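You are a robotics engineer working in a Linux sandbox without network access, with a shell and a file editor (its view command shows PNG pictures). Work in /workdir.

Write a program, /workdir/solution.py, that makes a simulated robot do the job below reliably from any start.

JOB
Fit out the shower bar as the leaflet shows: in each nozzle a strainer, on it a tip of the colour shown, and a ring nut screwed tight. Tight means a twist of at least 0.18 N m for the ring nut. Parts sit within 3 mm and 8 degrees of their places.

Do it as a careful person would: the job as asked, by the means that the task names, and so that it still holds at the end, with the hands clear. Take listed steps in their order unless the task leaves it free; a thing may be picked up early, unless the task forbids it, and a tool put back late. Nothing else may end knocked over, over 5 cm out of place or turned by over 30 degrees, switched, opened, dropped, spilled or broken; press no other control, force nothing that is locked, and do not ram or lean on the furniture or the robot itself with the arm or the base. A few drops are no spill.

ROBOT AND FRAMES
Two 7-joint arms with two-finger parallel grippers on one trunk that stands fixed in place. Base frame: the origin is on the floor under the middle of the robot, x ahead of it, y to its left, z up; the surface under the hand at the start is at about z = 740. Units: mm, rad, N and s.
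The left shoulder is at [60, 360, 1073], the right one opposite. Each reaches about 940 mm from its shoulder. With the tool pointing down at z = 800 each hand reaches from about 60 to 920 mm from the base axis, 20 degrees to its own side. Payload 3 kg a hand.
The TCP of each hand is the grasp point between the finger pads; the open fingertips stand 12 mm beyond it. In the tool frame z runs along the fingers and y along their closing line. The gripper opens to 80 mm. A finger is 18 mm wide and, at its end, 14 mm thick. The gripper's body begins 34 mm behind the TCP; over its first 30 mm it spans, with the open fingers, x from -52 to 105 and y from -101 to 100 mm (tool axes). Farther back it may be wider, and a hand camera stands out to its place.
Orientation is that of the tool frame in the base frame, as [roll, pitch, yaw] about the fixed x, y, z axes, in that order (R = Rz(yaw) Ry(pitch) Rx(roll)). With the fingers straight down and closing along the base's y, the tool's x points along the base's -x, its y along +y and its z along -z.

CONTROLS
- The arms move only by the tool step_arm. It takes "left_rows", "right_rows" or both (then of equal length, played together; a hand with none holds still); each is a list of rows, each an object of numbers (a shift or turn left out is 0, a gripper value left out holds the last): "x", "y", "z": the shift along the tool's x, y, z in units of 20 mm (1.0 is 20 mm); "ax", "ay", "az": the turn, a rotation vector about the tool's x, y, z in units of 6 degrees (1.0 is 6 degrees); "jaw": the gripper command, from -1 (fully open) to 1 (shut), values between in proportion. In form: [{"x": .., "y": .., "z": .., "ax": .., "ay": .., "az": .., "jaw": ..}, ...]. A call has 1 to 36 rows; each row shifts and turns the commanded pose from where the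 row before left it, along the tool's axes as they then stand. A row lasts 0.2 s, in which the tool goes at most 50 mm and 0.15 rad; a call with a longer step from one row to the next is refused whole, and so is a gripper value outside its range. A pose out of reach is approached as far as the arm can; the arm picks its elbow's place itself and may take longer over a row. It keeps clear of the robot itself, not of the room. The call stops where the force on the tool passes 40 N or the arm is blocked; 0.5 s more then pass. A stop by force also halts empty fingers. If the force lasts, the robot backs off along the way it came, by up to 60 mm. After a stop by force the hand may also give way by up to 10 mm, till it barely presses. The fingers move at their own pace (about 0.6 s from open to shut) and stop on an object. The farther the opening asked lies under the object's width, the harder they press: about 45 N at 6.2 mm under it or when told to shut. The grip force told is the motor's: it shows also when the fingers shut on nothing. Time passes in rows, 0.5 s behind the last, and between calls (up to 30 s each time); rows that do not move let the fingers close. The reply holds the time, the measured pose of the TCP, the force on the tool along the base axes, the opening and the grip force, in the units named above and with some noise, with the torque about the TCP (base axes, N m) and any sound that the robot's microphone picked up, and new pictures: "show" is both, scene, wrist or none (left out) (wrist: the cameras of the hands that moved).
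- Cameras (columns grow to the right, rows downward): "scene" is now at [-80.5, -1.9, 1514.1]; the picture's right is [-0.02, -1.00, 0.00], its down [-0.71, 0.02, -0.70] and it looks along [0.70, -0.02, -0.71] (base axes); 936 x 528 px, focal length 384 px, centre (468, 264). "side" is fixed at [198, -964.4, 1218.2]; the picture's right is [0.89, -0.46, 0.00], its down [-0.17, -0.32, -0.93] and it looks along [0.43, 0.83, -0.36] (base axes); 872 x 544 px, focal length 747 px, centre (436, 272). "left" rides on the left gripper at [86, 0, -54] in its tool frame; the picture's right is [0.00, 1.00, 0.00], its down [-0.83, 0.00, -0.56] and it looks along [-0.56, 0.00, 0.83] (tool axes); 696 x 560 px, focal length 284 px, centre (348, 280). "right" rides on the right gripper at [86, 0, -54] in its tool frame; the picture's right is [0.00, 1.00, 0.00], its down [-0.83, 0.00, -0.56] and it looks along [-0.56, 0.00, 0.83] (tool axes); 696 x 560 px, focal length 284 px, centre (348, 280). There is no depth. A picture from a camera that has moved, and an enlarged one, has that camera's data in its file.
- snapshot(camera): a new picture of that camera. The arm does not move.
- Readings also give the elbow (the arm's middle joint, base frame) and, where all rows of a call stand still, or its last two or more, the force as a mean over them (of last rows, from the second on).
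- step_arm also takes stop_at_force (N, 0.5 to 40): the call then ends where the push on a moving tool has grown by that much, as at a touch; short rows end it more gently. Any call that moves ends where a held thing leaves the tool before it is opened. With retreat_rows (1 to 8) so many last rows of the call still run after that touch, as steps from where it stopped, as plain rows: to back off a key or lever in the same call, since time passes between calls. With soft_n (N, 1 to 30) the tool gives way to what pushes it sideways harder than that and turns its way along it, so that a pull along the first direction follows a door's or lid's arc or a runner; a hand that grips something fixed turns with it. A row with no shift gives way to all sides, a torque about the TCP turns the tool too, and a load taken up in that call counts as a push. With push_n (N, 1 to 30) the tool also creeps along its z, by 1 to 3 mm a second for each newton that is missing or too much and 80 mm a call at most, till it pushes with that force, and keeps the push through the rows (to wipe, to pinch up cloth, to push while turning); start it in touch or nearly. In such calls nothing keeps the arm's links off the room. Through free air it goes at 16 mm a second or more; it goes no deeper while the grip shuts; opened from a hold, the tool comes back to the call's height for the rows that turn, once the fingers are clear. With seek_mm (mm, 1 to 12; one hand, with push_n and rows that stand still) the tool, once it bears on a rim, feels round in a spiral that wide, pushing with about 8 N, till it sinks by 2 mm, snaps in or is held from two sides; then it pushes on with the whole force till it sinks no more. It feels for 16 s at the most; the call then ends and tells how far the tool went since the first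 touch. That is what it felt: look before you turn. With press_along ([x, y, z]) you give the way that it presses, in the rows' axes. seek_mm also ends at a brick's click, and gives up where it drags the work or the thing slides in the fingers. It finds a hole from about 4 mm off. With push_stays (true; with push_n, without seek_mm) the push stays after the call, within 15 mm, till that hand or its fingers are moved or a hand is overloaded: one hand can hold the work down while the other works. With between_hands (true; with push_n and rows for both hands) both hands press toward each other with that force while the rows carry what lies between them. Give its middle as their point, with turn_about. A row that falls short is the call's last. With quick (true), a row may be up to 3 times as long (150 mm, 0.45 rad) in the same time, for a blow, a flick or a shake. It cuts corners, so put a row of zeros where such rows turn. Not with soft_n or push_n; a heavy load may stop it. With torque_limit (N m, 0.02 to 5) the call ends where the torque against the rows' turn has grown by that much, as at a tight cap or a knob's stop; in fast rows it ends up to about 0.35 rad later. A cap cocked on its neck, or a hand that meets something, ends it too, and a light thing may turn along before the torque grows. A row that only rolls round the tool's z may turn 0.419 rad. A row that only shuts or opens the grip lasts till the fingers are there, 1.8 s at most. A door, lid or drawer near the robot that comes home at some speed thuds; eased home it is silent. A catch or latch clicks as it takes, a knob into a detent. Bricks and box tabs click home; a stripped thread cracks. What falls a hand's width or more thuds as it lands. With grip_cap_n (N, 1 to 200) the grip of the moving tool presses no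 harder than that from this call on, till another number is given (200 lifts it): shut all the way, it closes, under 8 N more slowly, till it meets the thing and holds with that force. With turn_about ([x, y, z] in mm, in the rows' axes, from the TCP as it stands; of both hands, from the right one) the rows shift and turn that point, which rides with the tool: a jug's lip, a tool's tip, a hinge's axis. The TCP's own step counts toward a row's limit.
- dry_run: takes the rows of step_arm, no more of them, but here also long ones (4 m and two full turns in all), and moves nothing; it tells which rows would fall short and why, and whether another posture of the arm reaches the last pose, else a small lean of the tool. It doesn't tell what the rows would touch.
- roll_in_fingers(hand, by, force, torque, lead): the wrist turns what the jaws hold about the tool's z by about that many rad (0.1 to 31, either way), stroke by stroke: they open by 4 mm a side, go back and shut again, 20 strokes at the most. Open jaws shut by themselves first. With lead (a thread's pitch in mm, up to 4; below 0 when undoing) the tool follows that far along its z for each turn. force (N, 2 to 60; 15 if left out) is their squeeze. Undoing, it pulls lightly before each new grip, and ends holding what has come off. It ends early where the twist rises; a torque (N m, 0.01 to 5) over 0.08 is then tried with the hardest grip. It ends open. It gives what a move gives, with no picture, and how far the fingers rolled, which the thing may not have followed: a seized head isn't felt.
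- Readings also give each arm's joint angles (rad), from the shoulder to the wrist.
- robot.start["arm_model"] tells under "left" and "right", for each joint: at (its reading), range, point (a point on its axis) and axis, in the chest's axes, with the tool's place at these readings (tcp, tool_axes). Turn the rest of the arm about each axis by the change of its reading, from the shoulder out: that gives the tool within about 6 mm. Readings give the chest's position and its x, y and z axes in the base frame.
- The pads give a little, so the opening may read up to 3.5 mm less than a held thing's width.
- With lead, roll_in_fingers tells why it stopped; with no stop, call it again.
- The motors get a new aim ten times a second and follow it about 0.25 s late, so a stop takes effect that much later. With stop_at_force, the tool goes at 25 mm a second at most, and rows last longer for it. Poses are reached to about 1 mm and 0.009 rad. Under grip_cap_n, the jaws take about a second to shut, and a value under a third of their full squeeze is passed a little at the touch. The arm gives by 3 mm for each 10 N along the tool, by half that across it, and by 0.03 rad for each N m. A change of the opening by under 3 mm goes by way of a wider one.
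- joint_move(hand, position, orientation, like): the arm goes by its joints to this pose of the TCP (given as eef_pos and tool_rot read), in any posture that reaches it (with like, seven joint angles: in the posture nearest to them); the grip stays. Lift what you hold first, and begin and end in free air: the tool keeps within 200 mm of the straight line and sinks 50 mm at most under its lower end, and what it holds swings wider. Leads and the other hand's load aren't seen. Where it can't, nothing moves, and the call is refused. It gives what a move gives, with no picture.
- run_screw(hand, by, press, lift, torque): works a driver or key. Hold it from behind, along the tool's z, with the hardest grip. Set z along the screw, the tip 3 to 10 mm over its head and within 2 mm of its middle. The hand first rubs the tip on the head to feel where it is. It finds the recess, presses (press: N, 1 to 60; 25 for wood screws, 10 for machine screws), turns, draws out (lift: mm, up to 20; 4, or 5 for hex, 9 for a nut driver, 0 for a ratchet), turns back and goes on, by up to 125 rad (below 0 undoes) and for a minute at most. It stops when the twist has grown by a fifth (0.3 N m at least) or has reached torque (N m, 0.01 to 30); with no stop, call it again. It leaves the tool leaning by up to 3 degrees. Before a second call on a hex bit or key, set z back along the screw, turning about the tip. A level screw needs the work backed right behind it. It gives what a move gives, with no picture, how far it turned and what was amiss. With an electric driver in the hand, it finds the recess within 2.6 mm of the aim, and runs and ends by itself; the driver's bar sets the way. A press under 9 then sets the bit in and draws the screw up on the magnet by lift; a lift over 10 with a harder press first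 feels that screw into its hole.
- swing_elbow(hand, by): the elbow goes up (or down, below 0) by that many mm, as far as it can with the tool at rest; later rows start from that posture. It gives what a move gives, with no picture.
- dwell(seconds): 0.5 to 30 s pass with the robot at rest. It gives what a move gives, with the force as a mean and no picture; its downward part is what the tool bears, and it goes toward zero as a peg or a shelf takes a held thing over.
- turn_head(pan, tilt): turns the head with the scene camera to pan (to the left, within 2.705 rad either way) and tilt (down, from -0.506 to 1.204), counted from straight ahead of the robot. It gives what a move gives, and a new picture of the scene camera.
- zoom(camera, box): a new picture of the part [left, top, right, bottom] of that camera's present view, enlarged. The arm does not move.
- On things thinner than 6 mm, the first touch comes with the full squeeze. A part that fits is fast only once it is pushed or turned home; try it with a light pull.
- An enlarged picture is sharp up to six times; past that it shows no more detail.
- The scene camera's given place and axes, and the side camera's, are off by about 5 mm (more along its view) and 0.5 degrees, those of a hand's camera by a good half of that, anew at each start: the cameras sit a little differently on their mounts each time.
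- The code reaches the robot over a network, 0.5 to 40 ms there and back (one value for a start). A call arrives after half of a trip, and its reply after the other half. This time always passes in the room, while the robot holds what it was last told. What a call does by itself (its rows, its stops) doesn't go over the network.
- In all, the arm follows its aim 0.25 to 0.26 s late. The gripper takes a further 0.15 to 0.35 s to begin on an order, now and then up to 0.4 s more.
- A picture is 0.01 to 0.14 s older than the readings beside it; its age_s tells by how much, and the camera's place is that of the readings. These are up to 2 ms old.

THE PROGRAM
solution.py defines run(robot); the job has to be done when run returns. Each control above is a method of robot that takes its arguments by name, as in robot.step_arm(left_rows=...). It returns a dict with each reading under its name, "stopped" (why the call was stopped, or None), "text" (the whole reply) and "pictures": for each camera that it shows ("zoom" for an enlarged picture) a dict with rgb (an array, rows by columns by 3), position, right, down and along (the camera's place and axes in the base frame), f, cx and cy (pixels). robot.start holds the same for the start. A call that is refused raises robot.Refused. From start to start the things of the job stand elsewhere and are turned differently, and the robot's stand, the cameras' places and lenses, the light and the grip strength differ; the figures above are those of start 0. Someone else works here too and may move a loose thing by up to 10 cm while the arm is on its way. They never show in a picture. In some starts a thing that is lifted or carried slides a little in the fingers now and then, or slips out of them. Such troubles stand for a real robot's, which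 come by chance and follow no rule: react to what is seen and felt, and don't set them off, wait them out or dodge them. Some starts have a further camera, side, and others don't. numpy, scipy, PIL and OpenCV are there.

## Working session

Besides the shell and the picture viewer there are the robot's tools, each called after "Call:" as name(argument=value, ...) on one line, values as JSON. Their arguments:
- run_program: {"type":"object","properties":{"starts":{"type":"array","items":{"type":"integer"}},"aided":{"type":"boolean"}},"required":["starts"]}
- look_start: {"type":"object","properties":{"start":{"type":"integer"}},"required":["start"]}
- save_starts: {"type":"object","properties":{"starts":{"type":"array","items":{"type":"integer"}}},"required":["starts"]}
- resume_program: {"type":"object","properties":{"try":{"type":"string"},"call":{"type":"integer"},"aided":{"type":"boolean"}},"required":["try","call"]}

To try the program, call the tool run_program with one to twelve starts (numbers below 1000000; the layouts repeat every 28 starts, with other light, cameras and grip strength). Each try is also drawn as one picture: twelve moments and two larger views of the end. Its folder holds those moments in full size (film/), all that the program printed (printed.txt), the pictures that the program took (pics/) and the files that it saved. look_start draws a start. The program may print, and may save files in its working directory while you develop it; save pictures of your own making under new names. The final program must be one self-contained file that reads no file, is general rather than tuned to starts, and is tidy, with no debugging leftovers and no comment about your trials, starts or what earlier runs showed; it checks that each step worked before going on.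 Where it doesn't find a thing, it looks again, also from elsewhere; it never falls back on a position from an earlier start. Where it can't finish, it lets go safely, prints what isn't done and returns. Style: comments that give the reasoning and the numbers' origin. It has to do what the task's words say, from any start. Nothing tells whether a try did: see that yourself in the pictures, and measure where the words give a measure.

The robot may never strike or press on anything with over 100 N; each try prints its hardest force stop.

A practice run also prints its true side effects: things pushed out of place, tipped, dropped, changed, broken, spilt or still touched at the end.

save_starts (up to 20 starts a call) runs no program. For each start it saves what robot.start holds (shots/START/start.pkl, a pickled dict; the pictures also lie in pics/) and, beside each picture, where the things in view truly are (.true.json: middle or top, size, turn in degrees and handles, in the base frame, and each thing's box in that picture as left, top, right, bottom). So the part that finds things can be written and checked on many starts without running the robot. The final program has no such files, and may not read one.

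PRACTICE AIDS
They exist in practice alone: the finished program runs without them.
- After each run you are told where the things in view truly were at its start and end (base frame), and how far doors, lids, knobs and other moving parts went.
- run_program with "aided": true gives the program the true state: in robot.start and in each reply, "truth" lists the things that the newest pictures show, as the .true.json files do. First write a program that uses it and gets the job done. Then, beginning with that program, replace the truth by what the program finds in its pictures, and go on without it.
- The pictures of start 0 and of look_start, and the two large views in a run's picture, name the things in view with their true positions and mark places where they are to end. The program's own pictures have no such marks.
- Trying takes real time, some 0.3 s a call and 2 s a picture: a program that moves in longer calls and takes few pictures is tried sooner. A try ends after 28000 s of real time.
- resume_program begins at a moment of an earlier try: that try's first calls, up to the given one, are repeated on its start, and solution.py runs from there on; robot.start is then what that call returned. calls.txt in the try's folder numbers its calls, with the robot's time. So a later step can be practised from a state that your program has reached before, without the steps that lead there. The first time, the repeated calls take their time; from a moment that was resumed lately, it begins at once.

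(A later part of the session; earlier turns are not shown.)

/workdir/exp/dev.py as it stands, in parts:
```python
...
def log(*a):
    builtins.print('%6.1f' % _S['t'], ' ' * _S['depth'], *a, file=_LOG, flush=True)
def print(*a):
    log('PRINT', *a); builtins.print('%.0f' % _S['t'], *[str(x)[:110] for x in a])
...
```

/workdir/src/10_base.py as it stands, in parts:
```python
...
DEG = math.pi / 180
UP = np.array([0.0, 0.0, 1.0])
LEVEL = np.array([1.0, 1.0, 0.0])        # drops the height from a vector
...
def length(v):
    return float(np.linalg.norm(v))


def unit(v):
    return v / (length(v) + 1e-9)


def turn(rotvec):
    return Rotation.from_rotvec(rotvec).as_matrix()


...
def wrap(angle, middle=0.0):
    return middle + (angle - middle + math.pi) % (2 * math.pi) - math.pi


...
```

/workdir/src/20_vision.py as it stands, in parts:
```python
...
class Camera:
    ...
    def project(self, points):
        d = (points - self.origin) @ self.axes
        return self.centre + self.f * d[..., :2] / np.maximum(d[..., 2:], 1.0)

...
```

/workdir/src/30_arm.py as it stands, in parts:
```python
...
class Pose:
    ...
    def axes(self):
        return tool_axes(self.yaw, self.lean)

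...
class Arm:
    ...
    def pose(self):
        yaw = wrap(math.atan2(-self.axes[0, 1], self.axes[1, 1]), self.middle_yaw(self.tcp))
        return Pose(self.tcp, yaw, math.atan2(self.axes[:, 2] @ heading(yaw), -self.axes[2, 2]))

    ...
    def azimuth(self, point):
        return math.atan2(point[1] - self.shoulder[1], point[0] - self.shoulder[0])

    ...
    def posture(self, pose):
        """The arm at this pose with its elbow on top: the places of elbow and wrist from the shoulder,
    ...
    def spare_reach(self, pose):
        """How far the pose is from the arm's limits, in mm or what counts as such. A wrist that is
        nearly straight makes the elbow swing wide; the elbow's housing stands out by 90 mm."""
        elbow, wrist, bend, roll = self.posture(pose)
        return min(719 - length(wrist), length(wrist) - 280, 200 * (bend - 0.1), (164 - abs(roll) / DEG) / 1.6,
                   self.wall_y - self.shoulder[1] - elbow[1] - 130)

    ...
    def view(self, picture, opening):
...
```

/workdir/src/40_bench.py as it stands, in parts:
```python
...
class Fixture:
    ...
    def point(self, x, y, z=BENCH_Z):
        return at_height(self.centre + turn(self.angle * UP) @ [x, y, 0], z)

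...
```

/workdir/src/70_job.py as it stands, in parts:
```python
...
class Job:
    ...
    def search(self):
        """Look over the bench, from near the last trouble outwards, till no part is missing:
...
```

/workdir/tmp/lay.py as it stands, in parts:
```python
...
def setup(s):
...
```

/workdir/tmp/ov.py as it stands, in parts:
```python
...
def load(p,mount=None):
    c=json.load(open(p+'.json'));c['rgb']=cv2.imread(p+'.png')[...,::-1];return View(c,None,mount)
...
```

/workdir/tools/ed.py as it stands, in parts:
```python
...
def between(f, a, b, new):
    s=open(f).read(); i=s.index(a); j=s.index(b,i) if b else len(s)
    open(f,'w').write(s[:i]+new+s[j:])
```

```bash
cd /workdir && cat exp/dev.py exp/drop.py tmp/ik.py tmp/t8.py tmp/lay.py tools/summ.py tools/ed.py
```

```text
# ======== development harness (not part of the solution) ========
import builtins, sys, time, traceback, pickle
np.set_printoptions(precision=2, suppress=True, linewidth=220)
_LOG = open('log.txt', 'w'); _S = dict(t=0.0, n=0, truth=None, depth=0, job=None, calls=0)
def log(*a):
    builtins.print('%6.1f' % _S['t'], ' ' * _S['depth'], *a, file=_LOG, flush=True)
def print(*a):
    log('PRINT', *a); builtins.print('%.0f' % _S['t'], *[str(x)[:110] for x in a])
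def _p(p): return 'None' if p is None else '%s y%.0f l%.0f' % (p.tcp.round(1), p.yaw / DEG, p.lean / DEG)
def _part(p): return '%s %s t%.1f' % (p.colour, p.foot.round(1), p.tilt / DEG)
def _desc(a):
    if isinstance(a, Move): return 'Move(%.1f %s %s pick %s op %s put %s noz %s)' % (a.cost, a.arm and a.arm.side, _part(a.part), _p(a.pick), a.opening, _p(a.put), a.nozzle)
    if isinstance(a, Part): return _part(a)
    if isinstance(a, Pose): return _p(a)
    if isinstance(a, Arm): return a.side
    return str(a)[:40]
def _trace(cls, name):
    f = getattr(cls, name)
    def g(self, *a, **k):
        log(name, *[_desc(x) for x in a]); _S['depth'] += 1
        try: return f(self, *a, **k)
        finally: _S['depth'] -= 1
    setattr(cls, name, g)
for _n in ('search', 'examine', 'fetch', 'put_down', 'screw', 'free_hands', 'let_go', 'stand_back'): _trace(Job, _n)
_fit = Job.fit
def _fit2(self, move):
    log('fit'); _S['depth'] += 1
    try: return _fit(self, move)
    finally: _S['depth'] -= 1
Job.fit = _fit2
_note = Arm.note
def _note2(self, reply):
    _note(self, reply); _S['t'] = max(_S['t'], reply['t']); _S['truth'] = reply.get('truth', _S['truth'])
Arm.note = _note2
_play = Arm.play
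def _play2(self, frames, opening=None, **k):
    r = _play(self, frames, opening, **k)
    extra = [l[:100] for l in self.reply['text'].split('\n') if any(w in l for w in ('sound', 'heard', 'thud', 'click', 'crack'))]
    if r or extra or 'torque_limit' in k or k.get('stop_at_force', 9) in (2.5, 4.0, 8.0) or opening == 0:
        log('play', len(frames), k, _p(self.pose), 'err', (self.tcp - frames[-1][0]).round(1), 'w', self.opening, 'F', self.force, 'M', self.moment, (r or '')[:85], *extra)
    return r
Arm.play = _play2
_route = Crew.route
def _route2(s, arm, goal, **k):
    try: return _route(s, arm, goal, **k)
    finally:
        e = np.array(arm.reply[arm.side + '_elbow']) - arm.shoulder; w = arm.tcp - 207 * arm.axes[:, 2]
        log('route', arm.side[0], _p(goal), 'err', (arm.tcp - goal.tcp).round(1), 'q', np.array(arm.reply[arm.side + '_joint angles']).round(1), 'elb %.0f' % (e @ heading(arm.azimuth(w) + math.pi / 2)), 'wall %.0f' % (arm.wall_y - arm.reply[arm.side + '_elbow'][1]))
Crew.route = _route2
_re = Arm.raise_elbow
def _re2(a):
    r, t, p = a.reply, a.reply['t'], a.tcp; out = _re(a)
    if a.side == 'left' and a.wall_y - r['left_elbow'][1] < 150: log('NEAR route l wall %.0f' % (a.wall_y - r['left_elbow'][1]))
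    if a.reply is not r: log('swing', a.side, '%.1fs' % (a.reply['t'] - t), np.array(r[a.side + '_elbow']), np.array(a.reply[a.side + '_elbow']), 'tcp', (a.tcp - p).round(1), a.reply['stopped'])
    return out
Arm.raise_elbow = _re2
_cal = Crew.calibrate
def _cal2(s, arm):
    q, m = _cal(s, arm); log('cal', arm.side, q[:3], q[3:6] / DEG, q[6:9], round(q[9] / DEG, 2), 'n', len(m) // 2, 'med', np.median(abs(m)).round(3), 'max', abs(m).max().round(2), 'off', arm.offset, 'bias', arm.bias)
Crew.calibrate = _cal2
_gb = Crew.get_bearings
def _gb2(s):
    _gb(s); log('bar', s.bench.bar, 'leaflet', s.bench.leaflet, 'holder', s.bench.holder)
Crew.get_bearings = _gb2
_upd = Bench.update
def _upd2(s, view):
    old = list(s.loose); _upd(s, view)
    new, gone = [p for p in s.loose if p not in old], [p for p in old if p not in s.loose]
    if new or gone: log('update +', *['%s%s/%.0f' % (p.colour, p.foot[:2].round(), p.doubt) for p in new], '-', *['%s%s' % (p.colour, p.foot[:2].round()) for p in gone])
Bench.update = _upd2
_fp = fit_part
_VIEWS = []
def fit_part(views, guess, slack, roam, frame=np.eye(3), pivot=None, above=-1.0):
    part, support = _fp(views, guess, slack, roam, frame, pivot, above)
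    who = sys._getframe(1).f_code.co_name
    if who in ('calibrate', '<genexpr>') : return part, support
    _S['n'] += 1; t = ''
    if _S['truth']:
        near = [x for x in _S['truth'] if x['name'] == {STRAINER: 'nozzle strainer', TIP: 'nozzle tip', NUT: 'ring nut'}.get(part.shape)]
        if near:
            x = min(near, key=lambda x: length(x['centre'] - part.middle)); t = 'truth %s t%s' % ((x['centre'] - part.middle).round(1), x['tilt'])
    log('#%d' % _S['n'], who, _part(part), 'd', (part.foot - guess.foot), 's %.2f' % support, t)
    v = views[0]; img = np.clip(v.rgb[..., ::-1] * 1.3, 0, 255).astype(np.uint8).copy()
    for uv in v.camera.project(find_marks(v, part, .3, 0, above).points):
        cv2.circle(img, tuple(np.round((uv - .5) * 8).astype(int).tolist()), 9, (255, 0, 255), -1, cv2.LINE_AA, 3)
    cv2.putText(img, '#%d %s %.2f' % (_S['n'], who, support), (8, 28), 0, .9, (255, 255, 255), 2)
    cv2.imwrite('f%03d.jpg' % _S['n'], img, [1, 80])
    _VIEWS.append(dict(n=_S['n'], who=who, guess=(guess.colour, guess.foot, guess.axis), fit=(part.foot, part.axis), support=support, slack=slack, roam=roam, frame=frame, pivot=pivot, above=above,
                       cams=[(v.camera.origin, v.camera.axes, v.camera.f, v.camera.centre) for v in views], hand=(v.hand_tcp, v.hand_axes)))
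    return part, support
_ap = any_pose
def any_pose(views, patches, colour):
    part, support = _ap(views, patches, colour); log('any_pose', _part(part), part.axis, 's %.2f' % support); return part, support
def run(robot):
    t0 = time.time()
    try:
        job = _S['job'] = Job(robot)
        for hook in HOOKS: hook(job)
        job.run()
    except Exception:
        log(traceback.format_exc()); raise
    finally:
        pickle.dump(_VIEWS, open('fits.pkl', 'wb')); log('real', round(time.time() - t0), 'cpu', round(time.process_time()))
HOOKS = []


# deliberate drops, to practise the recovery
def _drop_hook(job):
    seed = int(abs(job.robot.start['left_eef_pos'][0]) * 10) + DROP_SEED
    rng = np.random.default_rng(seed)
    todo = {sh: set(rng.choice(5, n, replace=False).tolist()) for sh, n in ((STRAINER, 1), (TIP, 1), (NUT, 1))}
    count = {STRAINER: -1, TIP: -1, NUT: -1}
    fit, step = job.fit, job.robot.step_arm
    armed = []
    def fit2(move):
        count[move.part.shape] += 1
        if count[move.part.shape] in todo[move.part.shape]: armed.append(move.arm.side)
        return fit(move)
    job.fit = fit2
    class Proxy:
        def __getattr__(self, name): return getattr(job.robot, name)
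        def step_arm(self, **k):
            rows = k.get(armed[0] + '_rows') if armed else None
            if rows and len(rows) > 5:
                armed.pop()
                i = int(rng.integers(0, len(rows) - 4))
                rows[i]['jaw'] = -0.3
                rows += [dict() for _ in range(4)][:36 - len(rows)]
                rows[min(i + 5, len(rows) - 1)]['jaw'] = 1
                log('DROP at row', i, 'of', len(rows))
            return step(**k)
    for arm in job.crew.arms: arm.robot = Proxy()
DROP_SEED = 0
HOOKS.append(_drop_hook)
exec(open('/workdir/tmp/lay.py').read().split("if __name__")[0])
import re,time
j,T=setup(3); arms={a.side[0]:a for a in j.crew.arms}
rows=[]
for f in glob.glob('runs/01[45]*/log.txt'):
    for l in open(f):
        m=re.search(r'route (.) \[(.*?)\] y(-?\d+) l(-?\d+) err \[(.*?)\] q \[(.*?)\] elb (-?\d+)',l)
        if m and length(np.array(m[5].split(),float))<5:
            a=arms[m[1]];p=Pose(np.array(m[2].split(),float),int(m[3])*DEG,int(m[4])*DEG);q=np.array(m[6].split(),float)
            e,w,b,r=a.posture(p)
            rows.append((int(m[7]),p.lean/DEG,b,math.sin(q[5])*math.cos(q[4]),r,-(q[6]+a.sign*math.pi/4), (p.yaw-a.azimuth(p.tcp))/DEG,q[4],q[5]))
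R_=np.array(rows); k=abs(R_[:,0])<15
print(len(R_),k.sum(),'bend err',np.abs(R_[k,2]-R_[k,3]).max(),'roll err', np.abs(R_[k,4]+R_[k,5]).max(), np.abs(R_[k,4]-R_[k,5]).max())
print(R_[(abs(R_[:,1])>22)])
print(R_[R_[:,2]<0.2])
t=time.time()
for _ in range(1000):a.spare_reach(p)
print(time.time()-t,'ms')
exec(open('/workdir/tools/lib.py').read())
import time
class R: pass
def _p(p): return 'None' if p is None else 'y%.0f l%.0f' % (p.yaw / DEG, p.lean / DEG)
print(abs(tool_axes(.7,.3)-turn(.7*UP)@turn([0,-.3,0])@np.diag([-1.,1,-1])).max())
for s in map(int,sys.argv[1:]):
    r=R();r.start=pickle.load(open(f'shots/{s}/start.pkl','rb'))
    j=Job(r);c=j.crew
    for a in c.arms: a.wood=wood_tint(a.view(r.start['pictures'][a.side],80))
    views=[a.view(r.start['pictures'][a.side],80) for a in c.arms]
    b=c.bench;b.find_bar(views);b.find_leaflet_and_holder(views)
    b.bar=Fixture(np.array([b.holder.centre[0]//50*50+120,round((b.bar.centre[1]-30)/50)*50+30,740.]),0.)
    for a in c.arms: a.wall_y=b.bar.centre[1]+WALL_Y
    T={}
    for cam in('scene','left','right','side'):
        if os.path.exists(f'shots/{s}/pics/000_{cam}.true.json'):
            for t_ in json.load(open(f'shots/{s}/pics/000_{cam}.true.json'))['things']:T[(t_['name'],*t_['centre'])]=t_
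    tips=['red','red','yellow','yellow','blue']
    for t_ in T.values():
        col={'nozzle strainer':'green','ring nut':'black'}.get(t_['name']) or (tips.pop(0) if t_['name']=='nozzle tip' else None)
        if col: b.loose.append(Part(col,at_height(t_['centre'],740),UP))
    print('start',s,len(b.loose),end=': ');t0=time.time()
    if j.missing(): print('missing');continue
    out=[]
    for k in range(40):
        if not any(j.open_nozzles(col) for col in SHAPE):break
        try:m=j.next_move([p for p in b.loose if j.is_awkward(p)])
        except GiveUp as e: out.append('GIVEUP %s %s'%(e,[p.foot for p in b.loose]));break
        b.loose.remove(m.part)
        if m.nozzle is None:
            held=in_hand(m.part,m.pick.tcp,m.pick.axes);put=j.planner.set_down(m.arm,held,m.pick,j.planner.free_spots(m.part.foot),b.blocks())[1]
            b.loose.append(Part(m.part.colour,at_height(put.carry(held.foot),740),UP))
            out.append('R%s%s(%s %.0f)'%(m.part.colour[:3],m.part.foot[:2],_p(m.pick),m.cost))
        else:
            b.stacks[m.nozzle].append(Part(m.part.colour,b.nozzle(m.nozzle).foot+SEAT[m.part.shape]*UP,UP))
            out.append('%s%d%s'%(m.arm.side[0],m.nozzle,'' if m.cost<2.5 else '(%s>%s %.0f)'%(_p(m.pick),_p(m.put),m.cost)))
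            if m.part.shape is NUT:
                b.stacks[m.nozzle][2].foot[2]-=4
                a,p,st=j.planner.strokes(m.nozzle)
                if st<4.8:out.append('S%s%.0f/%.0f'%(a.side[0],p.lean/DEG,st/DEG))
    print(*out,'%.0fs'%(time.time()-t0),flush=True)
exec(open('/workdir/tools/lib.py').read())
class R: pass
def setup(s):
    r=R();r.start=pickle.load(open(f'/workdir/shots/{s}/start.pkl','rb'))
    j=Job(r);c=j.crew
    for a in c.arms: a.wood=wood_tint(a.view(r.start['pictures'][a.side],80))
    views=[a.view(r.start['pictures'][a.side],80) for a in c.arms]
    b=c.bench;b.find_bar(views);b.find_leaflet_and_holder(views)
    b.bar=Fixture(np.array([b.holder.centre[0]//50*50+120,round((b.bar.centre[1]-30)/50)*50+30,740.]),0.)
    for a in c.arms: a.wall_y=b.bar.centre[1]+WALL_Y
    T={}
    for cam in('scene','left','right','side'):
        if os.path.exists(f'/workdir/shots/{s}/pics/000_{cam}.true.json'):
            for t_ in json.load(open(f'/workdir/shots/{s}/pics/000_{cam}.true.json'))['things']:T[(t_['name'],*t_['centre'])]=t_
    tips=['red','red','yellow','yellow','blue']
    for t_ in T.values():
        col={'nozzle strainer':'green','ring nut':'black'}.get(t_['name']) or (tips.pop(0) if t_['name']=='nozzle tip' else None)
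        if col: b.loose.append(Part(col,at_height(t_['centre'],740),UP))
    return j,T
if __name__=='__main__':
    import matplotlib
import sys,re,glob
for d in sys.argv[1:]:
    L=open(d+'/log.txt').read().split('\n')
    fits=[];cur=None;low=[];out=[]
    for l in L:
        w=l.split()
        if len(w)<2: continue
        if w[1]=='fetch': col=w[4]; 
        if w[1]=='fit': cur=[col,0]; fits.append(cur)
        if w[1] in('screw','fetch'): cur=None
        if cur and w[1]=='play' and ("stop_at_force': 4.0" in l or "stop_at_force': 8.0" in l or "PUSH" in l): cur[1]+=1
        m=re.search(r'#(\d+) (\w+) (\w+) .* s (-?[\d.]+)',l)
        if m and float(m[4])<0.36 and ' t17' not in l and ' t180' not in l: low.append('#%s %s %s %s'%(m[1],m[2],m[3],m[4]))
        if w[1] in('PRINT',) or 'Traceback' in l: out.append(l.strip()[:90])
    cnt=lambda k:sum(1 for l in L if len(l.split())>1 and l.split()[1]==k)
    ey=[float(m[1]) for l in L for m in [re.search(r'route l.* wall (-?\d+)',l)] if m]
    print(d,'| tries',''.join('%s%d '%(c[:3],n) for c,n in fits if n!=1),'| fetch',cnt('fetch'),'examine',cnt('examine'),'search',cnt('search'),'put',cnt('put_down'),'screw',cnt('screw'),'swing',cnt('swing'),'elbow-wall',min(ey,default=0))
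    print('   low:',', '.join(low[:14]), '...' if len(low)>14 else '')
    for o in out[:8]: print('   ',o)

def sub(f, a, b, n=1):
    s=open(f).read()
    assert s.count(a)>=1, (f,a)
    assert n!=1 or s.count(a)==1, (f,a,s.count(a))
    open(f,'w').write(s.replace(a,b))
def between(f, a, b, new):
    s=open(f).read(); i=s.index(a); j=s.index(b,i) if b else len(s)
    open(f,'w').write(s[:i]+new+s[j:])
```

```bash
cd /workdir && python3 - <<'E'
exec(open('tools/ed.py').read())
between('src/30_arm.py',"        axes = pose.axes\n        span =","    def spare_reach",'''        axes = pose.axes
        span = pose.tcp - 207 * axes[:, 2] - self.shoulder
        crank = unit(unit(span * LEVEL) @ axes[:, :2])
        for _ in range(3):               # crank and forearm set each other's direction
            wrist = span - 88 * axes[:, :2] @ crank
            ahead, reach = unit(wrist * LEVEL), length(wrist)
            pitch = (math.asin(wrist[2] / reach) - 12 * DEG
                     - math.acos(min(1.0, (393 ** 2 - 327 ** 2 + reach ** 2) / (2 * 393 * reach))))
            bend = axes[:, 2] @ (math.sin(pitch) * ahead - math.cos(pitch) * UP)
            if bend < 0:
                break
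            crank = unit(0.2 * crank + (math.cos(pitch) * ahead + math.sin(pitch) * UP) @ axes[:, :2])
        elbow = wrist - 393 * (math.cos(pitch + 12 * DEG) * ahead + math.sin(pitch + 12 * DEG) * UP)
        roll = wrap(-math.atan2(crank[1], -crank[0]), pose.yaw - self.azimuth(pose.tcp)) + self.sign * 45 * DEG
        return elbow, wrist, bend, roll

''')
E
cat > tmp/ik.py <<'E'
exec(open('/workdir/tmp/lay.py').read().split("if __name__")[0])
import re,time
j,T=setup(3); arms={a.side[0]:a for a in j.crew.arms}
rows=[]
for f in glob.glob('runs/01[45]*/log.txt'):
    if 'start9' in f: continue
    for l in open(f):
        m=re.search(r'route (.) \[(.*?)\] y(-?\d+) l(-?\d+) err \[(.*?)\] q \[(.*?)\] elb (-?\d+)',l)
        if m and length(np.array(m[5].split(),float))<5:
            a=arms[m[1]];p=Pose(np.array(m[2].split(),float),int(m[3])*DEG,int(m[4])*DEG);q=np.array(m[6].split(),float)
            e,w,b,r=a.posture(p)
            rows.append((int(m[7]),p.lean/DEG,b,math.sin(q[5])*math.cos(q[4]),r,(q[6]), (p.yaw-a.azimuth(p.tcp))/DEG,q[4],q[5],a.sign))
R_=np.array(rows); k=(abs(R_[:,0])<15)&(R_[:,2]>0.1)
np.set_printoptions(precision=2,suppress=True,linewidth=200)
for name,e in (('r-q7',R_[:,4]-R_[:,5]),('r-q7-s',R_[:,4]-R_[:,5]-R_[:,9]*math.pi/4),('r+q7',R_[:,4]+R_[:,5])):
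    print(name,np.percentile(abs(e[k]),[50,95,100]))
print(len(R_),k.sum(),'bend err',np.abs(R_[k,2]-R_[k,3]).max())
e=R_[:,4]-R_[:,5]-R_[:,9]*math.pi/4
print(R_[k][np.argsort(-abs(e[k]))[:6]])
print((R_[:,2]<0.15).sum())
t=time.time()
for _ in range(1000):a.spare_reach(p)
print(time.time()-t,'ms')
E
python3 tmp/ik.py; python3 -c "
import pickle,numpy as np
s=pickle.load(open('shots/3/start.pkl','rb'))
for side in ('left','right'):
  for j in s['arm_model'][side]['joints'] if 'joints' in s['arm_model'][side] else s['arm_model'][side]: print(j)
" | cut -c1-200
```

```text
r-q7 [0.78 2.2  3.19]
r-q7-s [0.06 1.44 2.81]
r+q7 [0.79 3.16 4.15]
761 311 bend err 0.056746451234663375
[[  3.     7.     0.63   0.63   0.63  -1.4   71.93   0.2    0.7   -1.  ]
 [-10.    14.     0.85   0.89   0.53  -1.3   66.13   0.1    1.1   -1.  ]
 [ 14.   -20.     0.9    0.85  -1.99   1.2  -80.32   0.5    1.3   -1.  ]
 [  8.   -20.     0.91   0.89  -1.99   1.2  -79.65   0.4    1.3   -1.  ]
 [  4.   -20.     0.9    0.89  -1.99   1.2  -80.12   0.4    1.3   -1.  ]
 [-10.   -20.     0.9    0.85   0.41  -1.2   79.75  -0.5    1.3   -1.  ]]
17
0.06622791290283203 ms
at
range
point
axis
slides
tcp
tool_axes
at
range
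point
axis
slides
tcp
tool_axes
```

```bash
cd /workdir && sed -i 's|e=R_\[:,4\]-R_\[:,5\]-R_\[:,9\]\*math.pi/4|e=R_[:,4]+R_[:,5]-R_[:,9]*math.pi/4; print(np.percentile(abs(e[k]),[50,95,100]), np.percentile(abs(e),[50,95,100]))|' tmp/ik.py && python3 tmp/ik.py; python3 -c "
import pickle,numpy as np
s=pickle.load(open('shots/3/start.pkl','rb'))
for side in ('left','right'):
  print(np.array(s['arm_model'][side]['range']).round(2).tolist())
" | cut -c1-200; (time python3 tmp/t8.py 0 1 2 3 4 5 6 > tmp/a.txt) 2>&1 | grep real & (python3 tmp/t8.py 7 8 9 10 11 12 13 > tmp/b.txt); wait; cat tmp/a.txt tmp/b.txt | cut -c1-420
```

```text
r-q7 [0.78 2.2  3.19]
r-q7-s [0.06 1.44 2.81]
r+q7 [0.79 3.16 4.15]
761 311 bend err 0.056746451234663375
[0.04 2.4  3.36] [0.12 3.11 5.56]
[[ 5.    0.    0.86  0.84  2.45  1.7  95.21 -0.    1.    1.  ]
 [-1.    0.    0.82  0.84  2.44  1.7  94.96  0.    1.    1.  ]
 [ 0.    0.    0.93  0.93  2.44  1.7  94.8  -0.    1.2   1.  ]
 [10.    0.    0.88  0.89  2.44  1.7  94.62 -0.1   1.1   1.  ]
 [-8.    0.    0.77  0.78  2.45  1.6  95.22  0.    0.9   1.  ]
 [-1.    0.    0.86  0.84  2.45  1.6  95.13  0.    1.    1.  ]]
17
0.06709122657775879 ms
[[-2.86, 2.86], [-1.73, 1.73], [-2.86, 2.86], [0.1, 3.04], [-2.86, 2.86], [-0.58, 3.12], [-3.65, 2.08]]
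[[-2.86, 2.86], [-1.73, 1.73], [-2.86, 2.86], [0.1, 3.04], [-2.86, 2.86], [-0.58, 3.12], [-3.65, 2.08]]
real	1m4.937s
2.220446049250313e-16
start 0 15: Rred[ 822. -215.](y0 l0 9) r0 r1 l4 l3 l2(y-15 l14>y-30 l14 4) r0 l4 r1 r3 r2 r0 r1 l4 r2 l3 2s
start 1 15: r0 r1 r2 l4 l3(y-15 l14>y-30 l14 4) r0 l4 r1 r3 r2 r0 r1 r3 r2 r4 2s
start 2 15: Rblu[ 747. -147.](y180 l-6 15) r0 r1 l4 l3 l2(y-15 l14>y-30 l14 4) r0 l4 r1 r3 r2 r0 r2 l4 r1 l3(y-15 l21>y-30 l21 5) 21s
start 3 15: Rgre[738. 246.](y-0 l5 9) Rred[723.  75.](y-180 l0 9) l4 l3 l2 l1 r0 r0 l4 l3 r1(y90 l14>y30 l14 4) l2 l4 l3 r0 l2 r1(y0 l14>y30 l14 4) 11s
start 4 15: Ryel[736. -35.](y180 l-7 11) Rgre[ 736. -188.](y180 l-0 9) Rbla[ 947. -316.](y187 l-43 18) r0 r1 l4 l3 l2(y30 l14>y-30 l14 4) r0 l4 r1 r3 r2 r0 r1 r2 l4 r3 11s
start 5 15: Rbla[ 824. -112.](y0 l7 9) r0 r2 l4 r1 l3(y-15 l14>y-30 l14 4) r0 r4 r1 r3 r2 r0 r1 r2 r3 l4 2s
start 6 15: Rblu[ 822. -113.](y5 l3 9) r1 l3 r2 l4 r0 l4 r0 l3 r1(y30 l0>y15 l0 7) r2 r0 l4 r1 r2 r3(y15 l14>y30 l14 4) 11s
2.220446049250313e-16
start 7 15: Rgre[740.  14.](y-180 l-5 9) Rred[736. -43.](y180 l-7 11) Rbla[822. -37.](y0 l14 11) r0 l4 l3 l2(y-90 l14>y-30 l14 4) l1(y-30 l28>y-30 l28 7) r0 l4 r1 r3 r2 r0 r1 r2 l4 l3 10s
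start 8 15: Rbla[815. -53.](y3 l9 11) l4 r0 l2 l3 r1 l4 r0 l3 r1 l2 l4 r0 r1 l3 r2(y90 l7>y30 l7 3) 7s
start 9 15: Ryel[742.  10.](y10 l12 18) Rgre[821.  20.](y-3 l16 11) Rblu[ 721. -188.](y180 l0 9) Rbla[ 811. -190.](y0 l0 11) r0 r1 r2 r3 l4 r0 l4 r1 r3 r2 r0 r2 l4 r3 r1(y0 l14>y0 l14 4) 27s
start 10 15: Ryel[863.   2.](y185 l-37 25) Rgre[819.  34.](y-0 l14 11) Rbla[726. -92.](y173 l-0 8) l4 r0 l2 l3 r1 r0 l4 l3 r1(y0 l7>y30 l7 3) l2 l4 r0 l3 r1 r2 23s
start 11 15: Rred[725.  -9.](y180 l0 9) Rgre[742.  71.](y-0 l5 10) Ryel[814.  -2.](y0 l15 19) r0 l4 r1 l3 l2 l4 r0 r1 l3 r2 r0 l4 r1 r2 r3(y0 l14>y30 l14 5) 15s
start 12 15: Rgre[785.  45.](y0 l7 10) Rred[889.  94.](y8 l33 35) Rbla[896. -71.](y9 l35 35) r0 r1 r2 r3(y45 l14>y30 l14 4) l4(y-90 l7>y-15 l7 6) r0 l4 r1 r3(y30 l14>y30 l14 4) r2(y0 l7>y15 l7 3) r0 r1 r2 Sr14/133 l4(y-105 l7>y-15 l7 3) Sl14/133 r3(y0 l14>y30 l14 4) Sr28/105 15s
start 13 15: Rred[ 851. -159.](y-16 l9 10) Rblu[ 741. -128.](y180 l-5 10) r0 r1 r2 l4 l3(y-15 l21>y-30 l21 5) r4 r0 r3 r1 r2 r0 r3 r1 r4 r2 19s
```

```bash
cd /workdir && sed -i 's|e=R_\[:,4\]+R_\[:,5\]-R_\[:,9\]\*math.pi/4;|e=R_[:,4]-R_[:,9]*(R_[:,5]+math.pi/4);|' tmp/ik.py && python3 tmp/ik.py | tail -10; grep -h "route" runs/015_start{9,10,5}/log.txt | grep -c . ; for s in 10 5; do echo == $s; grep -n -E "PRINT|DROP|put_down|fetch Move.* t[1-9][0-9]" runs/015_start$s/log.txt | cut -c1-220 | head -24; done
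```

```text
761 311 bend err 0.056746451234663375
[0.03 0.08 0.14] [0.08 0.4  2.54]
[[ 13.     8.     0.19   0.2   -1.53   0.6  -27.55  -0.1    0.2   -1.  ]
 [ 12.     0.     0.97   0.96   0.78   0.1   -0.38  -0.1    1.3    1.  ]
 [ 12.     0.     0.97   0.98   0.78   0.1   -0.2   -0.1    1.4    1.  ]
 [-12.     0.     0.91   0.91  -0.78   0.1    0.04  -0.2    1.2   -1.  ]
 [-13.     0.     0.86   0.84  -0.89   0.2   -5.83  -0.1    1.    -1.  ]
 [-11.     0.     0.97   0.96  -0.79   0.1   -0.27  -0.1    1.3   -1.  ]]
17
0.07456374168395996 ms
268
== 10
45:  97.1  put_down
57: 136.7  put_down
116: 272.4   DROP at row 5 of 22
120: 277.4  PRINT the strainer has shifted in the fingers
138: 326.3  put_down
153: 359.6  fetch Move(15.6 left green [517.9 112.9 747.4] t79.8 pick [493.1 124.9 756.9] y-206 l-52 op 36 put None noz None)
156: 378.8  PRINT the left arm does not reach its pose
158: 378.8  fetch Move(15.6 left green [517.9 112.9 747.4] t79.8 pick [493.1 124.9 756.9] y-206 l-52 op 36 put None noz None)
162: 386.9  PRINT the left arm does not reach its pose
164: 386.9  fetch Move(15.6 left green [517.9 112.9 747.4] t79.8 pick [493.1 124.9 756.5] y-26 l20 op 36 put None noz None)
170: 410.5  put_down
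173: 421.9  PRINT the left arm does not reach its pose
175: 421.9   put_down
178: 424.9   PRINT the left arm does not reach its pose
179: 424.9   put_down
182: 427.6   PRINT the left arm does not reach its pose
183: 427.6   put_down
186: 430.3   PRINT the left arm does not reach its pose
187: 430.3  PRINT Stopping: a part cannot be put down
190: 430.3    put_down
193: 433.2    PRINT the left arm does not reach its pose
194: 433.2    put_down
197: 435.4    PRINT the left arm does not reach its pose
198: 435.4    put_down
== 5
41:  93.0  put_down
89: 194.7   DROP at row 0 of 18
92: 198.8  PRINT the strainer has shifted in the fingers
105: 218.1  fetch Move(23.7 left green [745.5 243.  747. ] t80.5 pick [762.7 221.4 755.2] y-51 l8 op 36 put None noz None)
110: 232.1  put_down
121: 257.2  fetch Move(15.6 right green [506.8 -11.2 746.2] t79.6 pick [527.4 -29.4 757.3] y-41 l-40 op 36 put None noz None)
127: 277.9  put_down
130: 284.0  PRINT stopped in row 20 (right hand): the held thing left the tool; the commanded pose is now the measured one
145: 305.7  fetch Move(15.7 right green [ 690.4 -126.   747.3] t79.5 pick [ 672.  -105.5  756.5] y-48 l20 op 36 put None noz None)
150: 324.4  put_down
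153: 338.7  PRINT the right arm does not reach its pose
155: 338.7   put_down
158: 341.0   PRINT the right arm does not reach its pose
159: 341.0   put_down
162: 343.8   PRINT the right arm does not reach its pose
163: 343.8   put_down
166: 346.2   PRINT the right arm does not reach its pose
167: 346.2  PRINT Stopping: a part cannot be put down
170: 346.2    put_down
174: 351.4    PRINT the right arm does not reach its pose
175: 351.4    put_down
182: 377.6  PRINT Not done (nozzles from the right): no strainer on nozzle 4, no strainer on nozzle 5, no red tip on nozzle 1, no red tip on nozzle 5, no yellow tip on nozzle 2, no yellow tip on nozzle 4, no blue tip on 
```

```bash
cd /workdir && cat runs/*/log.txt 2>/dev/null | grep -o "stopped in row.*" | sed -E 's/[0-9]+(\.[0-9]+)?/N/g' | cut -c1-110 | sort | uniq -c | sort -rn | head -20; echo; sed -n 116,152p runs/015_start10/log.txt | cut -c1-230
```

```text
    161 stopped in row N (right hand): the torque grew by the amount asked; the commanded pos
     66 stopped in row N (left hand): the arm was blocked (forearm on something outside); the commanded pose is now th
     66 stopped in row N (left hand): the arm was blocked (forearm on something outside); the
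     58 stopped in row N (right hand): the torque grew by the amount asked; the commanded po
     43 stopped in row N (right hand): the force on the tool changed by as much as was asked;
     36 stopped in row N (right hand): the force on the tool changed by as much as was asked
     36 stopped in row N (left hand): the torque grew by the amount asked; the commanded pos
     34 stopped in row N (left hand): the torque grew by the amount asked; the commanded pose
     25 stopped in row N (left hand): the force on the tool changed by as much as was asked; 
     12 stopped in row N (left hand): the arm was blocked; the commanded pose is now the measured one
     11 stopped in row N (left hand): the arm was blocked; the commanded pose is now the meas
      5 stopped in row N (left hand): the force on the tool changed by as much as was asked;
      3 stopped in row N (right hand): the held thing left the tool; the commanded pose is now the measured one
      2 stopped in row N (right hand): the held thing left the tool; the commanded pose is n heard: thud
      2 stopped in row N (right hand): the force on the tool passed its limit at N N (the readings are from after the 
      1 stopped in row N (right hand): the held thing left the tool; the commanded pose is no
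      1 stopped in row N (right hand): the force on the tool passed its limit at N N (the re
      1 stopped in row N (right hand): the force on the tool passed its limit at N N (the r
      1 stopped in row N (right hand): the force on the tool changed by as much as was asked 
      1 stopped in row N (left hand): the arm was blocked; the commanded pose is now the mea

 272.4   DROP at row 5 of 22
 277.4   play 18 {} [768.3 -39.4 871.5] y30 l-1 err [-0.6  0.3  0.2] w 0.1 F [ 1.  -0.8 -0.3] M [ 0.02  0.   -0.01]  heard: thud
 277.4   route r [768.9 -39.7 871.3] y30 l-1 err [-0.6  0.3  0.2] q [ 0.3  1.   0.1  1.  -0.1  1.1 -0.1] elb -16 wall 968
 277.4   #28 check_grip green [768.7 -37.7 839.1] t0.7 d [-0.64  1.09  0.93] s 0.07 truth [  1.1  67.8 -53.3] t0
 277.4  PRINT the strainer has shifted in the fingers
 277.4  free_hands
 281.8  search
 284.4   route r [ 768.3  -39.4 1000. ] y24 l0 err [-0.7 -0.3  0.9] q [ 0.4  0.9  0.1  0.9 -0.1  1.3  0. ] elb -11 wall 970
 285.9   route r [ 760.3 -119.2 1000. ] y19 l0 err [-0.5  0.3 -0.1] q [ 0.2  0.7  0.1  1.2 -0.1  1.2  0. ] elb -12 wall 1006
 287.8   route r [ 600.3 -119.9 1000. ] y24 l0 err [0.  0.  0.9] q [ 0.3  0.2  0.2  2.  -0.   1.   0. ] elb -8 wall 1029
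 287.8   update + green[493. 112.]/3 -
 287.8  examine black [727.3 -92.5 740. ] t0.0
 292.7   route r [727.3 -92.5 852.8] y-23 l-7 err [ 0.1  0.2 -0.5] q [0.3 0.8 0.1 1.4 0.1 1.  0.7] elb -5 wall 985
 297.2   route r [727.3 -92.5 852.8] y67 l-7 err [ 0.3  1.  -0.3] q [ 0.2  0.9  0.2  1.4 -0.3  1.1 -0.6] elb -32 wall 996
 297.2   #29 examine black [726.1 -91.2 740.2] t0.6 d [-1.14  1.33  0.2 ] s 0.51 truth [-0.2 -0.6  0. ] t0
 297.2   any_pose black [726.1 -91.2 740.2] t0.6 [ 0.   -0.01  1.  ] s 0.51
 297.2  fetch Move(7.9 right black [726.1 -91.2 740.2] t0.6 pick [723.9 -91.1 762.5] y173 l-0 op 43 put None noz None)
 315.5   route r [723.9 -91.1 864. ] y173 l-0 err [ 0.6 -0.  -0.5] q [-0.1  0.9  0.6  1.5 -0.5  1.  -2.4] elb -82 wall 1054
 317.2   #30 fetch black [726.4 -91.6 740.2] t0.4 d [ 0.34 -0.33 -0.01] s 0.26 truth [-0.5 -0.3  0. ] t0
 317.2   #31 fetch black [726.6 -91.9 765.7] t179.6 d [ 0.05 -0.17 -0.06] s 0.16 truth [-0.5 -0.2  0.1] t0
 324.6   play 1 {'grip_cap_n': 20} [724.3 -91.7 761.9] y173 l-0 err [ 0.4  0.4 -0.6] w 35.4 F [-0.1  0.2  0.6] M [-0.01  0.02 -0.02] 
 324.6   #32 fetch black [726.7 -92.3 740.1] t0.3 d [ 0.56 -1.09 -0.03] s 0.12 truth [-0.6 -0.7  0.1] t0
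 326.3  put_down
 327.6   swing right 1.3s [ 365.2 -324.  1185.5] [ 355.2 -284.1 1199.1] tcp [0.2 0.3 0.1] None
 331.6   route r [458.6 -90.8 786.6] y180 l-1 err [ 0.4 -0.8  0.7] q [ 0.2  0.4  0.3  2.4 -0.4  0.3 -2.3] elb -48 wall 1011
 331.6   #33 check_grip black [461.2 -91.1 765. ] t0.0 d [ 0.15 -0.59 -0.42] s 0.45 truth [-0.1 -0.9  0.2] t0
 335.7   play 9 {'stop_at_force': 2.5} [458.9 -90.6 762. ] y180 l-0 err [ 0.3 -0.4  1. ] w 35.4 F [ 0.1 -0.5  0.6] M [-0.03  0.    0.  ] stopped in row 9 (right hand): the force on the tool changed by as much as was asked;
 335.7   let_go
 338.2  fetch Move(0.8 right green [493.5 112.  740. ] t0.0 pick [493.5 112.  773. ] y45 l0 op 36 put [769.9 -39.2 824.5] y30 l0 noz 1)
 345.6   route r [493.5 112.  864. ] y45 l0 err [-1.1  0.1  0.1] q [ 0.8  0.5  0.1  1.9 -0.1  0.7  0.1] elb -11 wall 914
 347.3   #34 fetch green [486.7 113.6 740. ] t0.0 d [-1.93 -4.27 -0.01] s 0.10 truth [15.3  6.4 -8.1] t81
 347.3   examine green [488.7 117.9 740. ] t0.0
 352.0    route r [ 440. -400. 1020.] y0 l0 err [-1.9 -0.7 -0.6] q [ 0.2 -0.5 -0.3  2.7 -0.2  0.9  0. ] elb -53 wall 1127
 355.9    route l [488.7 117.9 868. ] y-74 l-7 err [-0.5  1.  -0.6] q [ 0.7  0.2 -0.2  2.4 -0.1  0.6 -0.7] elb -11 wall 449
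 359.6    route l [488.7 117.9 868. ] y16 l-7 err [ 0.9 -0.8 -0.6] q [ 0.8  0.2 -0.3  2.3  0.3  0.7  0.6] elb -28 wall 456
 359.6    #35 examine green [494.3 117.4 740.1] t13.9 d [ 5.64 -0.48  0.14] s 0.07 truth [11.7  0.9 -7.8] t81
 359.6    any_pose green [517.9 112.9 747.4] t79.8 [-0.89  0.43  0.18] s 0.53
```

```bash
cd /workdir && ls tmp/*.png | head -40; ls runs | tail -20; ls runs/014_start2 | head; ls runs/014_start2/pics | head -5
```

```text
tmp/a.png
tmp/plan1.png
tmp/prof.png
009_start3
009_start4
009_start7
010_start1
011_start1
012_start1
013_start0
013_start1
014_start12
014_start2
014_start3
014_start4
014_start7
014_start9
015_start10
015_start11
015_start13
015_start5
015_start6
015_start9
calls.txt
f001.jpg
f002.jpg
f003.jpg
f004.jpg
f005.jpg
f006.jpg
f007.jpg
f008.jpg
f009.jpg
000_left.json
000_left.png
000_right.json
000_right.png
000_scene.json
```

```bash
cd /workdir && ls runs/014_start2/pics | sed -n 5,16p; cat > tmp/leaf.py <<'E'
exec(open('/workdir/tmp/lay.py').read().split("if __name__")[0])
tiles=[]
for s in (2,7,12):
    j,T=setup(s); b=j.bench
    for t in T.values():
        if 'leaf' in t['name']: print(t)
    print(b.leaflet)
    for a in j.crew.arms[:1]:
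        v=a.view(j.robot.start['pictures'][a.side],80)
        u,w=np.meshgrid(np.arange(230,-230,-1.),np.arange(310,-10,-1.))
        P=b.leaflet.point(0,0)+(np.stack([w*.5,u,w*.866],-1))@turn(b.leaflet.angle*UP).T
        uv=v.camera.project(P).astype(np.float32)-.5
        tiles.append(cv2.remap(v.rgb,uv[...,0],uv[...,1],cv2.INTER_CUBIC))
cv2.imwrite('tmp/a.png',np.hstack(tiles)[...,::-1])
E
python3 tmp/leaf.py
```

```text
000_scene.json
000_scene.png
000_side.json
000_side.png
002_right.json
002_right.png
004_left.json
004_left.png
008_zoom.json
008_zoom.png
009_zoom.json
009_zoom.png
Fixture(centre=array([834., -88., 740.]), angle=np.float64(0.05235987755982989))
Fixture(centre=array([902., -46., 740.]), angle=np.float64(-0.026179938779914945))
Fixture(centre=array([970.,  54., 740.]), angle=np.float64(0.0))
```

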